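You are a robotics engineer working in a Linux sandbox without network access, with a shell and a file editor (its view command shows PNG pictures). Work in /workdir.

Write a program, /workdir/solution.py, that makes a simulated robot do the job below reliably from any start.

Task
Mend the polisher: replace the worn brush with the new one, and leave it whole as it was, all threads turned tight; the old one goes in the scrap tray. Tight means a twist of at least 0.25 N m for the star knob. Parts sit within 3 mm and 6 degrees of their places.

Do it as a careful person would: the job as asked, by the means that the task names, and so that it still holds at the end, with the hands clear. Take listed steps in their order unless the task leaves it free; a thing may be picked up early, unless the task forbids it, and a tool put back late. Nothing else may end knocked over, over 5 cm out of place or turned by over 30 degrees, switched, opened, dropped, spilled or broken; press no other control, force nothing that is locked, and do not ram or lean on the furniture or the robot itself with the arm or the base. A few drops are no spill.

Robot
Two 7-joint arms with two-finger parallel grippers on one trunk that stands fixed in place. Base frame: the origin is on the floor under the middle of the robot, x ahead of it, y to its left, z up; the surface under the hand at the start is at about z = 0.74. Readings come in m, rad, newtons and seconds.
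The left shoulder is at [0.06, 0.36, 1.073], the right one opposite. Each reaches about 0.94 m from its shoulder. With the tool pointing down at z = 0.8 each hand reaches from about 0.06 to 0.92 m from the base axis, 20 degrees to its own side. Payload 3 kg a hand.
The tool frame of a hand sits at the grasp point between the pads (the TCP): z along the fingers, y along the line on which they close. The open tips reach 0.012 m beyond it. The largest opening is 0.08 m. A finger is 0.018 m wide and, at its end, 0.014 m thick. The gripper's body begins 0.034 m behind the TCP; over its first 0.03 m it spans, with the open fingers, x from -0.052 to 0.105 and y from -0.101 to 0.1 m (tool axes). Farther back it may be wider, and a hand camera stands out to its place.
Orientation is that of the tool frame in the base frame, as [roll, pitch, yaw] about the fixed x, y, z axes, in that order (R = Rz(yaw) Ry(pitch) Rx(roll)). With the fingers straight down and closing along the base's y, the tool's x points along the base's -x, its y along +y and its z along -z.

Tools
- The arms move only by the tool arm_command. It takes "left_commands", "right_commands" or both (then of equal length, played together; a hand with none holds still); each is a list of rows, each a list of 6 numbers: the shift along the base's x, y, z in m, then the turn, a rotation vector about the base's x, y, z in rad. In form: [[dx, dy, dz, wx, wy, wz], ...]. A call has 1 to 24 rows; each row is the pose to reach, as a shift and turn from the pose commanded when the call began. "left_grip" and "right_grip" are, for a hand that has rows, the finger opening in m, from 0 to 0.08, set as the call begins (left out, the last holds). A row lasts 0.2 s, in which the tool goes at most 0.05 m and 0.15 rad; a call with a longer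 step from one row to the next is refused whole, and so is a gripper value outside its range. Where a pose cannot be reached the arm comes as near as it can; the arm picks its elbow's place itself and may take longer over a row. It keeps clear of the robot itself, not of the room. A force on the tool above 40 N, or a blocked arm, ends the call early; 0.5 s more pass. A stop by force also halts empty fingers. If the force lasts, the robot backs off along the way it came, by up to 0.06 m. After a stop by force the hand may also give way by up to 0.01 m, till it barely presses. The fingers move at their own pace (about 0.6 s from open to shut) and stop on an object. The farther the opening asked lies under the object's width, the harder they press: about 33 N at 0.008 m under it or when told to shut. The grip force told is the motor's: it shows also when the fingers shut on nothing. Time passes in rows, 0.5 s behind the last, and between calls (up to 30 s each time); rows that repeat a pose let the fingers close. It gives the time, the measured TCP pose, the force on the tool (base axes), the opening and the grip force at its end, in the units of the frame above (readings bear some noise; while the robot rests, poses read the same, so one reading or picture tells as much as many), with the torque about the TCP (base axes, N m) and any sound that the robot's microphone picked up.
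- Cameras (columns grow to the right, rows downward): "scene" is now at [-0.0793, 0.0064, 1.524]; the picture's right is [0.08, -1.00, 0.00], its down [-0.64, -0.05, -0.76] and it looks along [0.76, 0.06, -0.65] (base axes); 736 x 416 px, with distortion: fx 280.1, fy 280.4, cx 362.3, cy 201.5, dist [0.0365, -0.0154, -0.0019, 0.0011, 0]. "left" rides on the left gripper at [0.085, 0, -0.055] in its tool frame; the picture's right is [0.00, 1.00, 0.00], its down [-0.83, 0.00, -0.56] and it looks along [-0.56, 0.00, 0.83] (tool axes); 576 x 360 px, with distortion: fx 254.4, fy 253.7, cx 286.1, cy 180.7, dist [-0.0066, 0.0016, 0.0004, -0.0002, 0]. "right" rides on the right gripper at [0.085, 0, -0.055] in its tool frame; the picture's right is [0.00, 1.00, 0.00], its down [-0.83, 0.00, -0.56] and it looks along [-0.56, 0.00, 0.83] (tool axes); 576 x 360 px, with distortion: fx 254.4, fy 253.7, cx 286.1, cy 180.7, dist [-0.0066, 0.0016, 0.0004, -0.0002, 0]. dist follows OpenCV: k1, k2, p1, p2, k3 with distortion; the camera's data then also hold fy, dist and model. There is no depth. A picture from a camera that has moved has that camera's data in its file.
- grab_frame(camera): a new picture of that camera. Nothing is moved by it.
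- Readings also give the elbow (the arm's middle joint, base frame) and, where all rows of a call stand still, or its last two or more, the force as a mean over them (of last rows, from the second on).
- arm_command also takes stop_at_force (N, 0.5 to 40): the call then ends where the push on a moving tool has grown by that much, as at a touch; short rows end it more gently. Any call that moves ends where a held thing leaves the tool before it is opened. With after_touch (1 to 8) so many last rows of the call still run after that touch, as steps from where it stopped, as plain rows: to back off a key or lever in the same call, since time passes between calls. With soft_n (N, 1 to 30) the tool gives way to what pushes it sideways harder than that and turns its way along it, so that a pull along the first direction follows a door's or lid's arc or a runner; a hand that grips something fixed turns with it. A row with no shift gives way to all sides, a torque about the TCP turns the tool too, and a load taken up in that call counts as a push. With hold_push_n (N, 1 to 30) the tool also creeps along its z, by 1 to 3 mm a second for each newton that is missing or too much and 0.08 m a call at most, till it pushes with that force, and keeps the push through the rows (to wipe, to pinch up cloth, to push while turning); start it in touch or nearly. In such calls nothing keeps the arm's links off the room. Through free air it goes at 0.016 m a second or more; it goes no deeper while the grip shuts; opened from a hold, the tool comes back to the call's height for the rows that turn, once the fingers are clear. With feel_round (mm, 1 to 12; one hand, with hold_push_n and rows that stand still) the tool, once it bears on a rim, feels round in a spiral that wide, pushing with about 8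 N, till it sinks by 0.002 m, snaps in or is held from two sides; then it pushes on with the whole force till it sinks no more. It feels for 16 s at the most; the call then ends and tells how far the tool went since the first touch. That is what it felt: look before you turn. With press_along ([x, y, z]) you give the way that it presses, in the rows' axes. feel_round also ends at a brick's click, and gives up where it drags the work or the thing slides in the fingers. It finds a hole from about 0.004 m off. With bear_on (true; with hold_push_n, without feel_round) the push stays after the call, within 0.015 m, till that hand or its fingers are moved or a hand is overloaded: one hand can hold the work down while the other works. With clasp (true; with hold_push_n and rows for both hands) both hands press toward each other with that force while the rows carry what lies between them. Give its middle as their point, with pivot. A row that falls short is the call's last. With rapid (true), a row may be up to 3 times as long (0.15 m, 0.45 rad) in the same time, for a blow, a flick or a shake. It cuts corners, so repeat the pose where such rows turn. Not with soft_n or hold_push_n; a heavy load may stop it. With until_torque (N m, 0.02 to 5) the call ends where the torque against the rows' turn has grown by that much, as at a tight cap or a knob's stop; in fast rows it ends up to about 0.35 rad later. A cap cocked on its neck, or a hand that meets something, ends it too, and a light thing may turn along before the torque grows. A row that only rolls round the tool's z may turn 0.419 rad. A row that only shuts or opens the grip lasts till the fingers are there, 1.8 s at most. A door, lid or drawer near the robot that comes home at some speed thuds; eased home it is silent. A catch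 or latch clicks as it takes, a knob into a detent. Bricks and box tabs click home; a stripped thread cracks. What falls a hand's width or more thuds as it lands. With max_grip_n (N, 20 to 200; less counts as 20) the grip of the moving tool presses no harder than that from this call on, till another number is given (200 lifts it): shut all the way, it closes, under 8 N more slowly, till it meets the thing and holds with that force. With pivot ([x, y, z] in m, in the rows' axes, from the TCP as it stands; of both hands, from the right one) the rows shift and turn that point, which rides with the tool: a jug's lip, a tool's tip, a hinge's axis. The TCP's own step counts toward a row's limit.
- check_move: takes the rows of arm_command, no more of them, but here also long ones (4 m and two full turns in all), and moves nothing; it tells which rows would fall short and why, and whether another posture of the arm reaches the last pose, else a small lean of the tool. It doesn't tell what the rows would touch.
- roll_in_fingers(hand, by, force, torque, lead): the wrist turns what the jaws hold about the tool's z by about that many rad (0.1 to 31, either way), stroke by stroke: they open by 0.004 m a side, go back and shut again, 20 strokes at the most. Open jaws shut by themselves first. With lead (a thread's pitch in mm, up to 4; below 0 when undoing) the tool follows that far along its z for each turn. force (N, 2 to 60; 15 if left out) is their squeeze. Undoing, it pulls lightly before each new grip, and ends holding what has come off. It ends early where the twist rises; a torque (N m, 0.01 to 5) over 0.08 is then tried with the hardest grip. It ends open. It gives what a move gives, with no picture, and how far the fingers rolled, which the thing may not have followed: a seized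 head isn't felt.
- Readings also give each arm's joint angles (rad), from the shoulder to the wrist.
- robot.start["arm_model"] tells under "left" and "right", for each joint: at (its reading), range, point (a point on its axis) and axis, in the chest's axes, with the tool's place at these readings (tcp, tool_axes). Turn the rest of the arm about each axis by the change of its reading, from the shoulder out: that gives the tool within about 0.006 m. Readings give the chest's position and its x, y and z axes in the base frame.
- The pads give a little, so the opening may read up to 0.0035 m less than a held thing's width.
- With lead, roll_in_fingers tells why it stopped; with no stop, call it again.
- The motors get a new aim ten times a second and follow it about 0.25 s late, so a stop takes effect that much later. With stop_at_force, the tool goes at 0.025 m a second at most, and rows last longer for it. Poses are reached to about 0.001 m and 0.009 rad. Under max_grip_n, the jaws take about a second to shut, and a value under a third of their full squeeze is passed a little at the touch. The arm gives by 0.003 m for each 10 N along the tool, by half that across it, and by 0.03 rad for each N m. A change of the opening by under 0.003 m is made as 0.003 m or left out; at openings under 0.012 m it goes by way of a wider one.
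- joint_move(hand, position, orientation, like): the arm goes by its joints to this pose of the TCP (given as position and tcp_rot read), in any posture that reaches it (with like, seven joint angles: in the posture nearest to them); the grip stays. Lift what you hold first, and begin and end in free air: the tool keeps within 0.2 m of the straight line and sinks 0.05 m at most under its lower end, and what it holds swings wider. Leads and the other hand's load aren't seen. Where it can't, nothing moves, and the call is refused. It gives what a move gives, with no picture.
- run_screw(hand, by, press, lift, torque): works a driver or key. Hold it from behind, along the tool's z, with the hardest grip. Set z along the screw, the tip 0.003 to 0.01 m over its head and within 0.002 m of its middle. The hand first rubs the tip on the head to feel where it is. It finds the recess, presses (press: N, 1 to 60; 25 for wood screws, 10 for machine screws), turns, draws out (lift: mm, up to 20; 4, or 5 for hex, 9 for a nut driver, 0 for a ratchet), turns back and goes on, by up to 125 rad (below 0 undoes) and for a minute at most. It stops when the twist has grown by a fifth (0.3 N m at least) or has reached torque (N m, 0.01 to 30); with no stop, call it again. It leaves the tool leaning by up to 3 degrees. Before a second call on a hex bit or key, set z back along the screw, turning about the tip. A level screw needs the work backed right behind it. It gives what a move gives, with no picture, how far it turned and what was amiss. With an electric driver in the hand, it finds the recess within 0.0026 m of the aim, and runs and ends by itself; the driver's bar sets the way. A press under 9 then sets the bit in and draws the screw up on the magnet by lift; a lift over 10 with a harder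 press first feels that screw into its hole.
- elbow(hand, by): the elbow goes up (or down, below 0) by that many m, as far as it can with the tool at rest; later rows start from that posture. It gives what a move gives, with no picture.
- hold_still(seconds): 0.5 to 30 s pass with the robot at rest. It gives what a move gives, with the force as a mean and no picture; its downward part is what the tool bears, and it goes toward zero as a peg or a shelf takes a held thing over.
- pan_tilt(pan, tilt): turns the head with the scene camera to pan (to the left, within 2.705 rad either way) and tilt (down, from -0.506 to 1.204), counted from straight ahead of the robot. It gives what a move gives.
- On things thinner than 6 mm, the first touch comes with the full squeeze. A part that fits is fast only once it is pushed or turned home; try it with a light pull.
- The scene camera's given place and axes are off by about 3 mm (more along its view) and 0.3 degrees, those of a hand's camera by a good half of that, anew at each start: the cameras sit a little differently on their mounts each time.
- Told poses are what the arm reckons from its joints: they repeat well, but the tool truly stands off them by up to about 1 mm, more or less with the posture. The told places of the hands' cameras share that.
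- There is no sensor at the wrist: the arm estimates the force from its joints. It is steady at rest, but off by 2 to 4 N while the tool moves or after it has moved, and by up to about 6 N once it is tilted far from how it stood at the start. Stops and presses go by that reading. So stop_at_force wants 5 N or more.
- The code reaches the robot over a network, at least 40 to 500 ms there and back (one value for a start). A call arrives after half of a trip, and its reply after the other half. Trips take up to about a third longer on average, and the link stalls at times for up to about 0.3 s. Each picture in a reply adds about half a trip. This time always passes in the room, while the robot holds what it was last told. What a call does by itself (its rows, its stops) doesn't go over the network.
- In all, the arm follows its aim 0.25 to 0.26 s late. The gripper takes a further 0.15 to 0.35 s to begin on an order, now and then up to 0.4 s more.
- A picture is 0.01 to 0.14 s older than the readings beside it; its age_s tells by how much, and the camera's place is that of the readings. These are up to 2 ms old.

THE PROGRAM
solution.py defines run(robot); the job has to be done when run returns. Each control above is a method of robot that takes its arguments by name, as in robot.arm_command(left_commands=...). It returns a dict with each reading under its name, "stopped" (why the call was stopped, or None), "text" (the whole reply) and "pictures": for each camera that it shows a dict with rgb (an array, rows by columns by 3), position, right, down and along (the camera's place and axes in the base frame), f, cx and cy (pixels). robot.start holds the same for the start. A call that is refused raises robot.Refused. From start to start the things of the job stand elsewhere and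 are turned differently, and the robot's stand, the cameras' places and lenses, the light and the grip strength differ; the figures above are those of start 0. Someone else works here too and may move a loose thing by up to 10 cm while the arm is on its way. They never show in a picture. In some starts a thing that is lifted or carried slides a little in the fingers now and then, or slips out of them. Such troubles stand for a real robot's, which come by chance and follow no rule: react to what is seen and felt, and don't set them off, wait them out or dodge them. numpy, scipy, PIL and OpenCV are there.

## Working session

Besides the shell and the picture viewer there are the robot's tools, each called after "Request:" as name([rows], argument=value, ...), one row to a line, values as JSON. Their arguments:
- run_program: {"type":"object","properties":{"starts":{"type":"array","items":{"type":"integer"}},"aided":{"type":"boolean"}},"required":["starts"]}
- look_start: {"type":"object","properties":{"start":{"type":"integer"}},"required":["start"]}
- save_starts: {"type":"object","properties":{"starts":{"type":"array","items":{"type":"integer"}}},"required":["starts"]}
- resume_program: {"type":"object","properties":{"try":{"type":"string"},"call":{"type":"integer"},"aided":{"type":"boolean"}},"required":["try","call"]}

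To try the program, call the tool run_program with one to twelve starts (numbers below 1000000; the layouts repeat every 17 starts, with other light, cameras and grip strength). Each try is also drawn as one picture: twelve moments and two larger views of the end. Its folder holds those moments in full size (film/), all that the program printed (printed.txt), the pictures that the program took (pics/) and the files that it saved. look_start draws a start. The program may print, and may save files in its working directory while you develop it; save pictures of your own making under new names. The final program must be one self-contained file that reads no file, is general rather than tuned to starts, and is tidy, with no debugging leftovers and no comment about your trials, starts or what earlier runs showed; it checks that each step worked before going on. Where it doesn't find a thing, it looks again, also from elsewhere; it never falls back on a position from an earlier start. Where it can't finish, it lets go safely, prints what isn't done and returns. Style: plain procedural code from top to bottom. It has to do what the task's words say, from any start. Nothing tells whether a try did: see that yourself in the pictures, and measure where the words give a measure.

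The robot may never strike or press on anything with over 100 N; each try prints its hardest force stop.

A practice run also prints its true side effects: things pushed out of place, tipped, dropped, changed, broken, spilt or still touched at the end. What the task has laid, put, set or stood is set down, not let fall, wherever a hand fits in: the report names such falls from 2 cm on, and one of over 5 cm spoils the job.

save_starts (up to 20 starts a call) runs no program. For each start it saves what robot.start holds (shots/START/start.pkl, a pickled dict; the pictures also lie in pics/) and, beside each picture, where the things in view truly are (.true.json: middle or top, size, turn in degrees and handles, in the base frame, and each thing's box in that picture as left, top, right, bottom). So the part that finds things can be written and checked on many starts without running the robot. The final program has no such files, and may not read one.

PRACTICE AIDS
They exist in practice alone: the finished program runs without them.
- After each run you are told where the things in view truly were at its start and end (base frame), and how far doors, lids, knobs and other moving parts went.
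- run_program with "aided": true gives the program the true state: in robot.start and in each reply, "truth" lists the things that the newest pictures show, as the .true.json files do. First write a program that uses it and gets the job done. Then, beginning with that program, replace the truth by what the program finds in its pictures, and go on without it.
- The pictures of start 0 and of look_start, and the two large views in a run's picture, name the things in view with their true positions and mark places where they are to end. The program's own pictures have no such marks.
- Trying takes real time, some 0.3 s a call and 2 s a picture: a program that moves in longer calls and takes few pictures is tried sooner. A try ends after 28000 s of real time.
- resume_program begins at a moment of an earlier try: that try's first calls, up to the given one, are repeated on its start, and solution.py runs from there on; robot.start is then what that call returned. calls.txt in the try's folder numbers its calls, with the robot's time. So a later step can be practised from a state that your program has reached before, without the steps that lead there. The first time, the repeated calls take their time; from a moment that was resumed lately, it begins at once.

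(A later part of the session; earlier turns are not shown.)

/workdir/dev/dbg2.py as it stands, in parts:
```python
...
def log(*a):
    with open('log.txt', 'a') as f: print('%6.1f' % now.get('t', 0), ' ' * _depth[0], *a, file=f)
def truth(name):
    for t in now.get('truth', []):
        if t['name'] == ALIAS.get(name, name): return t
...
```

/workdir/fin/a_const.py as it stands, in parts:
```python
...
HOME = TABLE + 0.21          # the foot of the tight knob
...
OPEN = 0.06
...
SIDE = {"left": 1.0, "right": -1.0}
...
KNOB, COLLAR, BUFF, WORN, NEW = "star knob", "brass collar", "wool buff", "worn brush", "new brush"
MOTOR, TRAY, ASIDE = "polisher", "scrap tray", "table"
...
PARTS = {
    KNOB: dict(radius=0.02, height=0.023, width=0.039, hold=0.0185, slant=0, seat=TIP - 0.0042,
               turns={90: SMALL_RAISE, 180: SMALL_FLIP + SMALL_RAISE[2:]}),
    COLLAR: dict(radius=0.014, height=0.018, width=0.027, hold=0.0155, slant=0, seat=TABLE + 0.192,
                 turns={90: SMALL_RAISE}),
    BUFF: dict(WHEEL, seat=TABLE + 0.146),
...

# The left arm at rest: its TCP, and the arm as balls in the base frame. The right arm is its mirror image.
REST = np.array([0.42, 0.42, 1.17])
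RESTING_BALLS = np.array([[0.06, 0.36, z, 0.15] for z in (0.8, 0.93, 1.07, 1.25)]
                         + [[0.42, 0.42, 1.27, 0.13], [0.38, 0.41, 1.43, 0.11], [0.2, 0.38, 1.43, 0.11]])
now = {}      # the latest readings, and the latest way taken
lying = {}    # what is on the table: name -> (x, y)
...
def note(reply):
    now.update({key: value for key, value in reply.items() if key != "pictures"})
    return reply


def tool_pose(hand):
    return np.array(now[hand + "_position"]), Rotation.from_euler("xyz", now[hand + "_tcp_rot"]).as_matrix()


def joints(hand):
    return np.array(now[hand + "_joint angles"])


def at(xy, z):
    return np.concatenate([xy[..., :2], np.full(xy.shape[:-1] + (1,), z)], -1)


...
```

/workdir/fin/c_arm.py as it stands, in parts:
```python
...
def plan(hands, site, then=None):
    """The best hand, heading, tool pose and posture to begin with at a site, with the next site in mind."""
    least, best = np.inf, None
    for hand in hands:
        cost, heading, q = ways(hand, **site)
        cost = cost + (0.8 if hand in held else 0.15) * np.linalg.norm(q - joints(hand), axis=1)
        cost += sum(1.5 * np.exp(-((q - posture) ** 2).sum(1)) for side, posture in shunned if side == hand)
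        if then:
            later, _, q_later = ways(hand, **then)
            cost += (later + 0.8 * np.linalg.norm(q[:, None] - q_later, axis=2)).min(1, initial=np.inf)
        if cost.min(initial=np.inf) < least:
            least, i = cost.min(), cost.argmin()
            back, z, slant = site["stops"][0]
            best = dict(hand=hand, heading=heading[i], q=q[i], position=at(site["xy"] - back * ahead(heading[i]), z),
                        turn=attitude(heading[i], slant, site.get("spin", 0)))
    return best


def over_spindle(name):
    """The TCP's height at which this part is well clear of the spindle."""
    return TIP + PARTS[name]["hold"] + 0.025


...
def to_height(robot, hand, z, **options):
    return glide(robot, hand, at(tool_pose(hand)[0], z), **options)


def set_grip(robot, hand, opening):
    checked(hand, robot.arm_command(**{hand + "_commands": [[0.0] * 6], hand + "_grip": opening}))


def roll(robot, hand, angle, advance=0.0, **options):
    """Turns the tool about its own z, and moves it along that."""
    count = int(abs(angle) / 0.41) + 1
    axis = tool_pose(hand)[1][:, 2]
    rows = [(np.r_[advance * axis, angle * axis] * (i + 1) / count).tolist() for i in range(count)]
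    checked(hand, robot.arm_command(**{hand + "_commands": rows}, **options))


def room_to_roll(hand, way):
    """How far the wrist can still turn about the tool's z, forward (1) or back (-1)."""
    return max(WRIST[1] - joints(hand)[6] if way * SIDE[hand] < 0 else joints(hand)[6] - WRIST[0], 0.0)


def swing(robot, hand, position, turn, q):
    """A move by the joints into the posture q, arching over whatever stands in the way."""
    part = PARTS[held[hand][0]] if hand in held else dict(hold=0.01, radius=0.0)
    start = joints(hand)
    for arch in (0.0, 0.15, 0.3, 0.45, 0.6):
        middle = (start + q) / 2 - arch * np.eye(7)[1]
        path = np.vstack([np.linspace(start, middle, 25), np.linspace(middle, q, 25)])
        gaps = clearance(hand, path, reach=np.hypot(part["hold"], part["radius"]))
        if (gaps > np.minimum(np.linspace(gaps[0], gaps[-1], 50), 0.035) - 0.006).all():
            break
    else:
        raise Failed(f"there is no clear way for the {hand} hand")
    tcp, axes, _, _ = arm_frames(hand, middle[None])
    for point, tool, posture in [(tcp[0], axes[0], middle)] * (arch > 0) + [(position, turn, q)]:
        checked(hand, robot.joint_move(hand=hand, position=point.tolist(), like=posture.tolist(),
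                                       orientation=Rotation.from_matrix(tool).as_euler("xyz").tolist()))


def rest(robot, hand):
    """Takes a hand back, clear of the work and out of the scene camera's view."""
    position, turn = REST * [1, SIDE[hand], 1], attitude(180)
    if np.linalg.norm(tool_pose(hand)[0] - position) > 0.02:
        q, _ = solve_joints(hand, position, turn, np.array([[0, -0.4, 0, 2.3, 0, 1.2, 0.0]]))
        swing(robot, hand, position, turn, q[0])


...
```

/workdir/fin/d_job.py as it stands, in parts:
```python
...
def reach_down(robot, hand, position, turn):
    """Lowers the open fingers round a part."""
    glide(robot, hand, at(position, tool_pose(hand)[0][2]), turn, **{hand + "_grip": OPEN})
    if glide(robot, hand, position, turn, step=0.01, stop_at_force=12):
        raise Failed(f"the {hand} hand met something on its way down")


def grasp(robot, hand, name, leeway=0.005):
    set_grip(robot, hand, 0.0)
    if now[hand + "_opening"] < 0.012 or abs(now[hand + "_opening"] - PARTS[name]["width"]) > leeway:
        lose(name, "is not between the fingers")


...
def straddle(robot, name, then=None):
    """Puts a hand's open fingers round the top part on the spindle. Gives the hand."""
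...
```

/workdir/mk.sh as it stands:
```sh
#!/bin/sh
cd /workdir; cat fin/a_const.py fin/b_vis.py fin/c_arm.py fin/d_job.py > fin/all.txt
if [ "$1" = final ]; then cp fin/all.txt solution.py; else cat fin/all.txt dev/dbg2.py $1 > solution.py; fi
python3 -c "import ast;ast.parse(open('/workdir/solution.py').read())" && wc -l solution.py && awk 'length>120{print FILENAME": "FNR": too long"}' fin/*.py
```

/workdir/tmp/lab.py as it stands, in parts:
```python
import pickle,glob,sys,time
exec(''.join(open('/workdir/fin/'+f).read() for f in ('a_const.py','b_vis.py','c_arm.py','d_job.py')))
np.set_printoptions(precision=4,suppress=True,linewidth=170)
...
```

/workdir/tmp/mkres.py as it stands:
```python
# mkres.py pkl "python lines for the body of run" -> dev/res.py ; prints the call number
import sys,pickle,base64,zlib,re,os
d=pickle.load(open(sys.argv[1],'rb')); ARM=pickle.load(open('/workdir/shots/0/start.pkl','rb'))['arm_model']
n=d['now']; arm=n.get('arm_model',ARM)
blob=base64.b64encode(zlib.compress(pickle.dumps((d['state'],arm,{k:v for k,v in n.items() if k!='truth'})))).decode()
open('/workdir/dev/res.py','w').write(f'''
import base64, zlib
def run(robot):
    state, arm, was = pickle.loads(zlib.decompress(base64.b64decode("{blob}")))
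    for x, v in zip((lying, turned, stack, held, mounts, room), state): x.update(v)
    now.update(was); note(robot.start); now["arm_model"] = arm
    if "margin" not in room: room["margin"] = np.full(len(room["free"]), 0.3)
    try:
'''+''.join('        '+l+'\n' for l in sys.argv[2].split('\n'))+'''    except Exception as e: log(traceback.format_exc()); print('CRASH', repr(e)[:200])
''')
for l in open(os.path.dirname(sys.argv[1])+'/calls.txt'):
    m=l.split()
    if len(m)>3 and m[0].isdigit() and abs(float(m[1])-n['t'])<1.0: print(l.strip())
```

```bash
cd /workdir && grep -v ' look ' runs/015_start121/log.txt | cut -c1-170 | head -90
```

```text
 462.6  outline star knob [0.264, 0.216] [287.0, 90.0] 0.75
 462.6  move ['star knob', 'polisher']
 462.6   pick ['star knob']
 467.6     went right 195 [0.9, 0.4, 0.3, 1.8, -0.2, 1.0, 1.0]
 467.6     star knob at [0.263, 0.2167] [0.0, 0.0] err [-1.0, -1.3] true tilt 180
 470.1     star knob at [0.2621, 0.2173] [0.0, 0.0] err [-1.9, -0.7] true tilt 180
 472.0     star knob at [0.2597, 0.2167] [0.0, 0.0] err [-4.3, -1.3] true tilt 180
 472.0    two views: star knob at [0.2636, 0.2176] [0.0, 180.0] err [-0.4, -0.4] true tilt 180
 474.7    turn_over ['star knob']
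 474.7       !! swing Failed('there is no clear way for the right hand')
 474.7  let_go []
 480.6   guard 25 free [0.2622, 0.217, 1.0306] F [-1.5, 0.0, -0.8] op 0.08 aim [0.2617, 0.2168, 1.031]
 480.6  move ['star knob', 'polisher']
 480.6   pick ['star knob']
 483.2     went right 195 [0.9, 0.4, 0.3, 1.8, -0.2, 1.0, 1.0]
 483.2     star knob at [0.263, 0.2167] [0.0, 0.0] err [-1.0, -1.3] true tilt 180
 485.7     star knob at [0.2621, 0.2167] [0.0, 0.0] err [-1.9, -1.3] true tilt 180
 487.6     star knob at [0.2603, 0.2167] [0.0, 0.0] err [-3.7, -1.3] true tilt 180
 487.6    two views: star knob at [0.2636, 0.2176] [0.0, 180.0] err [-0.4, -0.4] true tilt 180
 490.3    turn_over ['star knob']
 490.3       !! swing Failed('there is no clear way for the right hand')
 490.3  let_go []
 496.3   guard 25 free [0.2625, 0.2166, 1.0306] F [-0.4, 0.3, -1.5] op 0.08 aim [0.2623, 0.2164, 1.031]
 496.3  move ['star knob', 'polisher']
 496.3   pick ['star knob']
 499.2     went right 195 [0.9, 0.4, 0.3, 1.8, -0.2, 1.0, 1.0]
 499.2     star knob at [0.2627, 0.2164] [0.0, 0.0] err [-1.3, -1.6] true tilt 180
 501.7     star knob at [0.2621, 0.2167] [0.0, 0.0] err [-1.9, -1.3] true tilt 180
 503.6     star knob at [0.2603, 0.2164] [0.0, 0.0] err [-3.7, -1.6] true tilt 180
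 503.6    two views: star knob at [0.2636, 0.2176] [0.0, 180.0] err [-0.4, -0.4] true tilt 180
 506.3    turn_over ['star knob']
 506.3       !! swing Failed('there is no clear way for the right hand')
 506.3  let_go []
 512.3   guard 25 free [0.2617, 0.2165, 1.0316] F [0.0, 1.0, -2.3] op 0.08 aim [0.2619, 0.2164, 1.031]
 512.3  move ['star knob', 'polisher']
 512.3   pick ['star knob']
 515.1     went right 195 [0.9, 0.4, 0.3, 1.8, -0.2, 1.0, 1.0]
 515.1     star knob at [0.263, 0.217] [0.0, 0.0] err [-1.0, -1.0] true tilt 180
 517.7     star knob at [0.2621, 0.217] [0.0, 0.0] err [-1.9, -1.0] true tilt 180
 519.6     star knob at [0.2603, 0.2167] [0.0, 0.0] err [-3.7, -1.3] true tilt 180
 519.6    two views: star knob at [0.2636, 0.2176] [0.0, 180.0] err [-0.4, -0.4] true tilt 180
 522.3    turn_over ['star knob']
 522.3       !! swing Failed('there is no clear way for the right hand')
 522.3  let_go []
 528.1   guard 25 free [0.2623, 0.2162, 1.0308] F [0.6, 1.8, -0.2] op 0.08 aim [0.2622, 0.2163, 1.031]
 528.1  move ['star knob', 'polisher']
 528.1   pick ['star knob']
 531.1     went right 195 [0.9, 0.4, 0.3, 1.8, -0.2, 1.0, 1.0]
 531.1     star knob at [0.263, 0.217] [0.0, 0.0] err [-1.0, -1.0] true tilt 180
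 533.6     star knob at [0.2621, 0.2167] [0.0, 0.0] err [-1.9, -1.3] true tilt 180
 535.5     star knob at [0.2594, 0.2167] [0.0, 0.0] err [-4.6, -1.3] true tilt 180
 535.5    two views: star knob at [0.2633, 0.2176] [0.0, 180.0] err [-0.7, -0.4] true tilt 180
 538.2    turn_over ['star knob']
 548.3     went left 345 [0.9, -0.5, -0.3, 2.8, -0.0, 1.4, -2.8]
 553.8     guard 8 free [0.2638, 0.2172, 0.7578] F [0.9, 2.6, 0.9] op 0.0603 aim [0.2633, 0.2176, 0.758]
 555.6     grasped [0.2637, 0.2172, 0.7578] F [0.8, 2.5, 0.9] op 0.0388
 563.2     went left 345 [0.6, 0.3, 0.5, 2.1, -1.5, 0.6, -1.2]
 568.5     guard 6 touch [0.4384, -0.1623, 0.7631] F [1.3, 2.9, -1.1] op 0.0388 aim [0.4385, -0.1624, 0.745]
 569.7     guard 6 touch [0.4385, -0.1625, 0.7631] F [1.7, 2.3, -1.2] op 0.0388 aim [0.4384, -0.1623, 0.745]
 579.6     went left 30 [0.7, 0.4, 0.4, 1.8, -0.2, 1.0, -1.5]
 579.6      !! see Failed('the star knob lies elsewhere than expected')
 579.6  let_go []
 583.2   guard 25 free [0.3863, -0.1924, 1.0317] F [1.2, 1.3, -2.7] op 0.0598 aim [0.3866, -0.1924, 1.031]
 583.2  move ['star knob', 'polisher']
 583.2   pick ['star knob']
 589.4     went left 165 [0.4, 0.4, 0.5, 1.8, -0.3, 1.0, 0.8]
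 589.4     star knob at [0.404, -0.134] [0.0, 0.0] err [-0.0, 1.0] true tilt 0
 591.9     star knob at [0.4034, -0.134] [0.0, 0.0] err [-0.6, 1.0] true tilt 0
 593.8     star knob at [0.4046, -0.1346] [0.0, 0.0] err [0.6, 0.4] true tilt 0
 593.8    two views: star knob at [0.4034, -0.134] [0.0, 0.0] err [-0.6, 1.0] true tilt 0
 599.6    guard 12 free [0.4036, -0.134, 0.7585] F [1.3, 1.1, 0.3] op 0.0598 aim [0.4034, -0.134, 0.7585]
 601.6    grasped [0.4037, -0.1338, 0.7585] F [1.3, 1.1, 0.3] op 0.0383
 603.9   put_on ['left']
 607.0    went left 195 [0.3, 0.4, 0.4, 1.7, -0.2, 1.1, 1.0]
 607.0    polisher at [0.5959, -0.0149] [59.0, 0.0] err [0.9, 1.1] true tilt 0
 607.0    hang [-0.3, 1.0, 0.7] true [0.6, 0.2, -0.4]
 612.5    guard 12 touch [0.5946, -0.0154, 0.9768] F [-2.8, 1.7, -5.4] op 0.0383 aim [0.5962, -0.0159, 0.9688]
 615.4    polisher at [0.5957, -0.0146] [58.0, 0.0] err [0.7, 1.4] true tilt 0
 615.4   tighten []
 618.5    went left 195 [0.5, 0.4, 0.1, 1.7, -0.0, 1.0, 0.9]
 618.5    polisher at [0.596, -0.0143] [-31.0, 0.0] err [1.0, 1.7] true tilt 0
 622.4    guard 12 free [0.5959, -0.0145, 0.9777] F [1.0, 1.8, -0.8] op 0.0603 aim [0.596, -0.0143, 0.9773]
 626.5    grasped [0.5958, -0.0142, 0.9775] F [0.4, 2.0, -1.5] op 0.0392
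 636.3    grasped [0.5964, -0.0142, 0.9764] F [-0.5, 3.9, -0.1] op 0.0384
 640.7    guard 8 touch [0.5937, -0.0149, 0.9748] F [-2.1, 2.4, -1.1] op 0.0383 aim [0.5941, -0.0152, 0.9829]
 648.7    grasped [0.5961, -0.0141, 0.9752] F [-1.8, 3.2, -1.6] op 0.0394
 658.5    grasped [0.5957, -0.0149, 0.9745] F [-3.0, 3.8, -0.3] op 0.0385
 668.3    grasped [0.5957, -0.0142, 0.9728] F [-2.2, 3.1, -0.1] op 0.0395
 678.5    grasped [0.5956, -0.0141, 0.9721] F [-2.9, 2.4, -0.3] op 0.0389
 688.2    grasped [0.596, -0.014, 0.9703] F [-0.7, 4.8, -1.2] op 0.0393
```

```bash
cd /workdir && python3 - <<'E'
def sub(p,*pairs):
    p='/workdir/fin/'+p; s=open(p).read()
    for old,new in pairs:
        assert s.count(old)==1,(p,old,s.count(old)); s=s.replace(old,new)
    open(p,'w').write(s)
sub('a_const.py',
("""# The left arm at rest: its TCP, and the arm as balls in the base frame. The right arm is its mirror image.
REST = np.array([0.42, 0.42, 1.17])
""","""# The left arm at rest: its TCP, its posture, and the arm as balls in the base frame. The right arm mirrors it.
REST = np.array([0.42, 0.42, 1.17])
REST_POSTURE = np.array([0, -0.4, 0, 2.3, 0, 1.2, 0])
"""))
sub('c_arm.py',
("""    for arch in (0.0, 0.15, 0.3, 0.45, 0.6):
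        middle = (start + q) / 2 - arch * np.eye(7)[1]
""","""    middles = [(start + q) / 2 - arch * np.eye(7)[1] for arch in (0.0, 0.15, 0.3, 0.45, 0.6)] + [REST_POSTURE]
    for detour, middle in enumerate(middles):
"""),
("* (arch > 0) +","* (detour > 0) +"),
("np.array([[0, -0.4, 0, 2.3, 0, 1.2, 0.0]])","REST_POSTURE[None]"),
("sum(1.5 * np.exp","sum(3 * np.exp"))
E
ls runs/014_start123/*.pkl | tail -1
cat > tmp/body.txt <<'E'
hand = straddle(robot, KNOB)
roll(robot, hand, room_to_roll(hand, 1) - 0.5)
grasp(robot, hand, KNOB)
yaw0 = now[hand + "_tcp_rot"][2]
for i in range(45):
    d = 0.0 if i < 1 else -0.006 if i < 25 else -0.03
    r = note(robot.arm_command(**{hand + "_commands": [[0, 0, 0, 0, 0, -d]] * 4}))
    log(i, "yaw %.3f" % ((now[hand + "_tcp_rot"][2] - yaw0 + 3.1416) % 6.2832 - 3.1416), "q7 %.3f" % joints(hand)[6], "M", now[hand + "_moment"], now[hand + "_opening"], truth(KNOB) and truth(KNOB).get("yaw"), truth(MOTOR) and truth(MOTOR).get("yaw"))
E
python3 tmp/mkres.py $(ls runs/014_start123/*.pkl | tail -1) "$(cat tmp/body.txt)" && ./mk.sh dev/res.py
```

```text
runs/014_start123/045_left_tighten-see_on_spindle-see.pkl
251 550.4 s arm_command
252 550.6 s grab_frame
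1078 solution.py
```

Request:
resume_program(try="runs/014_start123", call=252, aided=true)

```text
start 123: the program ran to its end; ended at 632 s after 51 calls; force stops 0; side effects: shine knob is still touched; picture: runs/016_start123/film.png
truly, at the start (base frame, m): upright shoe polisher middle [0.74, 0.002, 0.851], turned -65.0 degrees; new brush middle [0.77, 0.325, 0.763], turned 113.0 degrees; wool buff middle [0.74, 0.002, 0.909], turned -65.0 degrees; brass collar middle [0.74, 0.002, 0.941], turned -65.0 degrees; star knob middle [0.74, 0.002, 0.961], turned -65.0 degrees; worn brush middle [0.74, 0.002, 0.863], turned -65.0 degrees; shine scrap top [0.903, -0.207, 0.744], turned -86.0 degrees
truly, at the end (base frame, m): upright shoe polisher middle [0.74, 0.002, 0.851], turned -62.0 degrees; new brush middle [0.74, 0.002, 0.863], turned 88.0 degrees; wool buff middle [0.741, 0.002, 0.909], turned -48.0 degrees; brass collar middle [0.74, 0.003, 0.941], turned -62.0 degrees; star knob middle [0.741, 0.002, 0.961], turned 85.0 degrees; worn brush middle [0.905, -0.206, 0.767], turned -98.0 degrees; shine scrap top [0.903, -0.207, 0.744], turned -86.0 degrees; scrap tray middle [0.903, -0.207, 0.755], turned -86.0 degrees; leaflet middle [1.056, 0.222, 0.873], turned -83.0 degrees
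```

```bash
cd /workdir && cat runs/016_start123/log.txt | cut -c1-150
```

```text
 553.1  went left 345 [0.3, 0.8, 0.3, 1.0, -0.2, 1.3, -2.8]
 553.1   look 001_left_straddle-see_on_spindle-see
 553.1  polisher at [0.7403, 0.0022] [115.0, 0.0] err [0.3, 0.2] true tilt 0
 557.4  guard 12 free [0.7403, 0.0023, 0.9685] F [0.0, 1.7, 0.2] op 0.0592 aim [0.7403, 0.0022, 0.9685]
 560.4  grasped [0.7405, 0.0019, 0.968] F [-1.3, 4.4, 1.1] op 0.0392
 561.9  0 yaw 0.000 q7 -2.601 M [0.04, 0.0, -0.17] 0.0392 58.0 -65.0
 563.5  1 yaw 0.000 q7 -2.601 M [-0.26, -0.03, 0.35] 0.0392 58.0 -65.0
 565.1  2 yaw 0.005 q7 -2.595 M [-0.23, -0.04, 0.12] 0.0392 58.0 -65.0
 566.6  3 yaw 0.010 q7 -2.592 M [0.13, 0.02, 0.03] 0.0392 58.0 -65.0
 568.2  4 yaw 0.016 q7 -2.587 M [-0.55, -0.08, -0.27] 0.0392 58.0 -65.0
 569.7  5 yaw 0.021 q7 -2.581 M [-0.22, 0.0, -0.29] 0.0392 58.0 -65.0
 571.3  6 yaw 0.028 q7 -2.574 M [0.13, -0.02, -0.07] 0.0392 58.0 -65.0
 572.9  7 yaw 0.035 q7 -2.569 M [-0.8, -0.01, 0.06] 0.0392 58.0 -65.0
 574.4  8 yaw 0.040 q7 -2.564 M [-0.47, -0.07, 0.19] 0.0392 58.0 -65.0
 576.0  9 yaw 0.046 q7 -2.559 M [-0.78, -0.03, 0.09] 0.0392 58.0 -65.0
 577.6  10 yaw 0.053 q7 -2.553 M [0.18, -0.03, 0.0] 0.0392 58.0 -65.0
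 579.1  11 yaw 0.058 q7 -2.548 M [-0.61, -0.05, -0.19] 0.0392 58.0 -65.0
 580.7  12 yaw 0.065 q7 -2.538 M [-0.53, -0.06, -0.16] 0.0392 58.0 -65.0
 582.3  13 yaw 0.074 q7 -2.531 M [-0.03, 0.12, 0.21] 0.0392 58.0 -65.0
 583.9  14 yaw 0.081 q7 -2.525 M [-0.58, -0.08, 0.17] 0.0392 58.0 -65.0
 585.4  15 yaw 0.082 q7 -2.522 M [0.11, -0.04, -0.08] 0.0392 58.0 -65.0
 587.0  16 yaw 0.088 q7 -2.517 M [0.13, 0.01, 0.07] 0.0392 58.0 -65.0
 588.6  17 yaw 0.096 q7 -2.510 M [0.17, -0.02, 0.02] 0.0392 58.0 -65.0
 590.1  18 yaw 0.103 q7 -2.505 M [-0.29, 0.11, 0.19] 0.0392 59.0 -65.0
 591.7  19 yaw 0.110 q7 -2.496 M [-0.35, -0.03, -0.22] 0.0392 59.0 -65.0
 593.2  20 yaw 0.114 q7 -2.494 M [-0.49, -0.09, 0.36] 0.0392 59.0 -65.0
 594.8  21 yaw 0.121 q7 -2.485 M [-0.64, -0.06, -0.05] 0.0392 59.0 -65.0
 596.4  22 yaw 0.129 q7 -2.480 M [0.07, 0.05, 0.16] 0.0388 59.0 -65.0
 598.0  23 yaw 0.131 q7 -2.477 M [0.0, -0.04, -0.02] 0.0388 59.0 -65.0
 600.3  24 yaw 0.142 q7 -2.468 M [-0.64, -0.08, 0.13] 0.0388 59.0 -65.0
 601.8  25 yaw 0.166 q7 -2.443 M [-0.5, 0.09, 0.23] 0.0388 59.0 -65.0
 603.4  26 yaw 0.201 q7 -2.412 M [-0.3, 0.23, 0.18] 0.0384 59.0 -65.0
 605.0  27 yaw 0.229 q7 -2.384 M [0.15, -0.08, 0.2] 0.0384 59.0 -65.0
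 606.5  28 yaw 0.255 q7 -2.358 M [0.33, 0.08, -0.29] 0.0384 59.0 -65.0
 608.1  29 yaw 0.281 q7 -2.334 M [-0.72, -0.15, -0.45] 0.0384 59.0 -65.0
 609.7  30 yaw 0.316 q7 -2.302 M [-0.22, -0.43, -0.08] 0.0384 61.0 -64.0
 611.3  31 yaw 0.339 q7 -2.279 M [-0.01, -0.1, -0.05] 0.0384 62.0 -64.0
 612.8  32 yaw 0.372 q7 -2.246 M [-0.58, -0.17, -0.11] 0.0384 64.0 -64.0
 614.4  33 yaw 0.402 q7 -2.220 M [-0.43, -0.38, -0.17] 0.0384 66.0 -63.0
 616.0  34 yaw 0.431 q7 -2.192 M [-0.27, -0.2, -0.14] 0.0384 67.0 -63.0
 617.5  35 yaw 0.461 q7 -2.162 M [-0.08, 0.39, 0.18] 0.0384 69.0 -63.0
 619.1  36 yaw 0.491 q7 -2.135 M [0.24, 0.29, 0.16] 0.0384 70.0 -63.0
 620.7  37 yaw 0.527 q7 -2.101 M [-0.18, -0.13, 0.01] 0.0384 73.0 -62.0
 622.2  38 yaw 0.559 q7 -2.066 M [-0.04, -0.31, 0.02] 0.0384 74.0 -62.0
 623.8  39 yaw 0.589 q7 -2.040 M [-0.25, -0.23, -0.06] 0.0384 76.0 -62.0
 625.4  40 yaw 0.618 q7 -2.012 M [-0.23, -0.18, 0.2] 0.0384 78.0 -62.0
 626.9  41 yaw 0.646 q7 -1.986 M [-0.16, -0.2, 0.25] 0.0384 79.0 -62.0
 628.5  42 yaw 0.678 q7 -1.957 M [0.03, -0.12, 0.09] 0.0384 81.0 -62.0
 630.0  43 yaw 0.709 q7 -1.925 M [-0.03, -0.03, 0.16] 0.0384 83.0 -62.0
 631.6  44 yaw 0.740 q7 -1.897 M [-0.32, -0.25, -0.04] 0.0384 85.0 -62.0
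```

```bash
cd /workdir && cat > tmp/body.txt <<'E'
hand = straddle(robot, KNOB)
roll(robot, hand, -room_to_roll(hand, -1) + 0.3)
grasp(robot, hand, KNOB)
yaw0 = now[hand + "_tcp_rot"][2]; total = 0
for i in range(70):
    d = 0.0 if i < 1 else 0.03
    total -= d
    r = note(robot.arm_command(**{hand + "_commands": [[0, 0, 0, 0, 0, -d]]}))
    yaw = (now[hand + "_tcp_rot"][2] - yaw0 + 3.1416) % 6.2832 - 3.1416
    log(i, "yaw %.3f lag %.0f" % (yaw, 1000 * (yaw - total)), "Mz", now[hand + "_moment"][2], now[hand + "_opening"], truth(KNOB) and truth(KNOB).get("yaw"), truth(MOTOR) and truth(MOTOR).get("yaw"), r["stopped"])
E
python3 tmp/mkres.py $(ls runs/014_start123/*.pkl | tail -1) "$(cat tmp/body.txt)" && ./mk.sh dev/res.py
```

```text
251 550.4 s arm_command
252 550.6 s grab_frame
1080 solution.py
```

Request:
resume_program(try="runs/014_start123", call=252, aided=true)

```text
start 123: the program ran to its end; ended at 632 s after 76 calls; force stops 0; side effects: shine knob is still touched; picture: runs/017_start123/film.png
truly, at the start (base frame, m): upright shoe polisher middle [0.74, 0.002, 0.851], turned -65.0 degrees; new brush middle [0.77, 0.325, 0.763], turned 113.0 degrees; wool buff middle [0.74, 0.002, 0.909], turned -65.0 degrees; brass collar middle [0.74, 0.002, 0.941], turned -65.0 degrees; star knob middle [0.74, 0.002, 0.961], turned -65.0 degrees; worn brush middle [0.74, 0.002, 0.863], turned -65.0 degrees; shine scrap top [0.903, -0.207, 0.744], turned -86.0 degrees
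truly, at the end (base frame, m): upright shoe polisher middle [0.739, 0.005, 0.851], turned -70.0 degrees; new brush middle [0.739, 0.005, 0.863], turned 80.0 degrees; wool buff middle [0.739, 0.005, 0.909], turned -56.0 degrees; brass collar middle [0.739, 0.005, 0.941], turned -71.0 degrees; star knob middle [0.739, 0.005, 0.961], turned 43.0 degrees; worn brush middle [0.905, -0.206, 0.767], turned -98.0 degrees; shine scrap top [0.903, -0.207, 0.744], turned -86.0 degrees; scrap tray middle [0.903, -0.207, 0.755], turned -86.0 degrees; leaflet middle [1.056, 0.222, 0.873], turned -83.0 degrees
```

```bash
cd /workdir && cat $(ls -d runs/*_start123 | tail -1)/log.txt | cut -c1-110
```

```text
 553.0  went left 345 [0.3, 0.8, 0.3, 1.0, -0.2, 1.3, -2.8]
 553.0   look 001_left_straddle-see_on_spindle-see
 553.0  polisher at [0.7403, 0.0022] [26.0, 0.0] err [0.3, 0.2] true tilt 0
 557.3  guard 12 free [0.7404, 0.0022, 0.9685] F [0.0, 1.7, -0.2] op 0.0592 aim [0.7403, 0.0022, 0.9685]
 562.4  grasped [0.7406, 0.0021, 0.9683] F [4.0, -0.9, -2.5] op 0.0384
 563.4  0 yaw 0.000 lag 0 Mz 0.25 0.0384 58.0 -65.0 None
 564.4  1 yaw -0.014 lag 16 Mz 0.69 0.0384 57.0 -65.0 None
 565.3  2 yaw -0.042 lag 18 Mz 0.7 0.0384 56.0 -65.0 None
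 566.3  3 yaw -0.072 lag 18 Mz 0.9 0.0384 54.0 -65.0 None
 567.2  4 yaw -0.098 lag 22 Mz 1.0 0.0384 54.0 -65.0 None
 568.2  5 yaw -0.131 lag 19 Mz 0.89 0.0388 54.0 -65.0 None
 569.2  6 yaw -0.165 lag 15 Mz 0.68 0.0388 54.0 -65.0 None
 570.1  7 yaw -0.198 lag 12 Mz 0.81 0.0392 54.0 -65.0 None
 571.9  8 yaw -0.234 lag 6 Mz 0.54 0.0392 54.0 -65.0 None
 572.9  9 yaw -0.261 lag 9 Mz 0.72 0.0392 53.0 -65.0 None
 573.8  10 yaw -0.290 lag 10 Mz 0.67 0.0392 53.0 -65.0 None
 574.8  11 yaw -0.323 lag 7 Mz 0.5 0.0392 53.0 -65.0 None
 575.8  12 yaw -0.350 lag 10 Mz 0.44 0.0392 53.0 -65.0 None
 576.7  13 yaw -0.384 lag 6 Mz 0.45 0.0392 53.0 -65.0 None
 577.7  14 yaw -0.414 lag 6 Mz 0.53 0.0392 53.0 -65.0 None
 578.6  15 yaw -0.447 lag 3 Mz 0.32 0.0392 53.0 -65.0 None
 579.6  16 yaw -0.473 lag 7 Mz 0.42 0.0388 53.0 -65.0 None
 580.6  17 yaw -0.513 lag -3 Mz 0.3 0.0384 53.0 -65.0 None
 581.5  18 yaw -0.542 lag -2 Mz 0.38 0.0384 53.0 -65.0 None
 582.5  19 yaw -0.564 lag 6 Mz 0.27 0.0384 53.0 -65.0 None
 583.5  20 yaw -0.583 lag 17 Mz 0.98 0.0384 53.0 -65.0 None
 584.5  21 yaw -0.610 lag 20 Mz 1.12 0.0384 52.0 -65.0 None
 585.5  22 yaw -0.645 lag 15 Mz 0.75 0.0384 51.0 -66.0 None
 586.4  23 yaw -0.669 lag 21 Mz 0.69 0.0384 50.0 -67.0 None
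 587.4  24 yaw -0.704 lag 16 Mz 0.82 0.0384 50.0 -67.0 None
 588.4  25 yaw -0.728 lag 22 Mz 0.84 0.0388 50.0 -67.0 None
 589.3  26 yaw -0.766 lag 14 Mz 0.6 0.0388 50.0 -67.0 None
 591.2  27 yaw -0.803 lag 7 Mz 0.68 0.0392 49.0 -67.0 None
 592.2  28 yaw -0.826 lag 14 Mz 0.77 0.0392 49.0 -67.0 None
 593.2  29 yaw -0.861 lag 9 Mz 0.49 0.0392 49.0 -67.0 None
 594.2  30 yaw -0.892 lag 8 Mz 0.65 0.0392 49.0 -67.0 None
 595.1  31 yaw -0.920 lag 10 Mz 0.58 0.0392 49.0 -67.0 None
 596.1  32 yaw -0.953 lag 7 Mz 0.43 0.0392 49.0 -67.0 None
 597.1  33 yaw -0.981 lag 9 Mz 0.43 0.0392 49.0 -67.0 None
 598.0  34 yaw -1.013 lag 7 Mz 0.46 0.0392 49.0 -67.0 None
 599.0  35 yaw -1.050 lag -0 Mz 0.43 0.0392 49.0 -67.0 None
 600.0  36 yaw -1.080 lag -0 Mz 0.32 0.0388 49.0 -67.0 None
 601.0  37 yaw -1.114 lag -4 Mz 0.32 0.0384 49.0 -67.0 None
 601.9  38 yaw -1.142 lag -2 Mz 0.34 0.0384 49.0 -67.0 None
 602.9  39 yaw -1.161 lag 9 Mz 0.63 0.0384 49.0 -67.0 None
 603.9  40 yaw -1.183 lag 17 Mz 0.83 0.0384 49.0 -67.0 None
 604.8  41 yaw -1.206 lag 24 Mz 0.9 0.0384 48.0 -67.0 None
 605.8  42 yaw -1.239 lag 21 Mz 0.99 0.0384 47.0 -67.0 None
 606.8  43 yaw -1.274 lag 16 Mz 0.87 0.0384 47.0 -67.0 None
 607.8  44 yaw -1.300 lag 20 Mz 0.89 0.0388 47.0 -67.0 None
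 608.8  45 yaw -1.337 lag 13 Mz 0.89 0.0388 47.0 -68.0 None
 609.7  46 yaw -1.369 lag 11 Mz 0.69 0.0392 47.0 -68.0 None
 610.7  47 yaw -1.396 lag 14 Mz 0.94 0.0392 47.0 -68.0 None
 611.7  48 yaw -1.428 lag 12 Mz 0.81 0.0392 46.0 -68.0 None
 612.6  49 yaw -1.465 lag 5 Mz 0.76 0.0392 46.0 -68.0 None
 613.6  50 yaw -1.494 lag 6 Mz 0.72 0.0392 46.0 -68.0 None
 614.6  51 yaw -1.521 lag 9 Mz 0.64 0.0392 46.0 -68.0 None
 615.6  52 yaw -1.557 lag 3 Mz 0.61 0.0392 46.0 -68.0 None
 616.5  53 yaw -1.585 lag 5 Mz 0.34 0.0392 46.0 -68.0 None
 617.5  54 yaw -1.614 lag 6 Mz 0.4 0.0392 46.0 -68.0 None
 618.5  55 yaw -1.646 lag 4 Mz 0.42 0.0388 46.0 -68.0 None
 619.5  56 yaw -1.682 lag -2 Mz 0.23 0.0384 46.0 -68.0 None
 620.4  57 yaw -1.711 lag -1 Mz 0.11 0.0384 46.0 -68.0 None
 621.4  58 yaw -1.731 lag 9 Mz 0.66 0.0384 46.0 -68.0 None
 622.4  59 yaw -1.752 lag 18 Mz 0.88 0.0384 46.0 -68.0 None
 623.4  60 yaw -1.796 lag 4 Mz 0.5 0.0384 44.0 -69.0 None
 624.4  61 yaw -1.812 lag 18 Mz 0.47 0.0384 44.0 -69.0 None
 625.4  62 yaw -1.840 lag 20 Mz 0.8 0.0384 43.0 -70.0 None
 626.4  63 yaw -1.875 lag 15 Mz 1.13 0.0384 43.0 -70.0 None
 627.3  64 yaw -1.906 lag 14 Mz 0.77 0.0388 43.0 -70.0 None
 628.3  65 yaw -1.936 lag 14 Mz 0.87 0.0388 43.0 -70.0 None
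 629.3  66 yaw -1.969 lag 11 Mz 0.73 0.0392 43.0 -70.0 None
 630.2  67 yaw -2.004 lag 6 Mz 0.81 0.0392 43.0 -70.0 None
 631.2  68 yaw -2.028 lag 12 Mz 0.52 0.0392 43.0 -70.0 None
 632.2  69 yaw -2.061 lag 9 Mz 0.6 0.0392 43.0 -70.0 None
```

```bash
cd /workdir && cat > dev/meas.py <<'E'


_tighten = tighten
def tighten(robot):
    _tighten(robot)
    hand = min(SIDE, key=lambda h: np.linalg.norm(tool_pose(h)[0][:2] - lying[MOTOR]))
    reach_down(robot, hand, at(lying[MOTOR], HOME + PARTS[KNOB]["hold"]), tool_pose(hand)[1])
    roll(robot, hand, -min(room_to_roll(hand, -1), 1.0))
    grasp(robot, hand, KNOB)
    yaw0 = now[hand + "_tcp_rot"][2]; total = 0; out = []; rel0 = None
    for i in range(22):
        d = 0.0 if i < 1 else 0.03
        total -= d
        note(robot.arm_command(**{hand + "_commands": [[0, 0, 0, 0, 0, -d]]}))
        yaw = (now[hand + "_tcp_rot"][2] - yaw0 + 3.1416) % 6.2832 - 3.1416
        rel = truth(KNOB)["yaw"] - truth(MOTOR)["yaw"]; rel0 = rel if rel0 is None else rel0
        out.append("%.0f/%.0f" % (1000 * (yaw - total), (rel0 - rel + 180) % 360 - 180))
        if (rel0 - rel + 180) % 360 - 180 >= 4: break
    log("twist text lag/deg", " ".join(out))
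    set_grip(robot, hand, OPEN)
    to_height(robot, hand, over_spindle(KNOB), step=0.02)
E
./mk.sh dev/meas.py
```

```text
1082 solution.py
```

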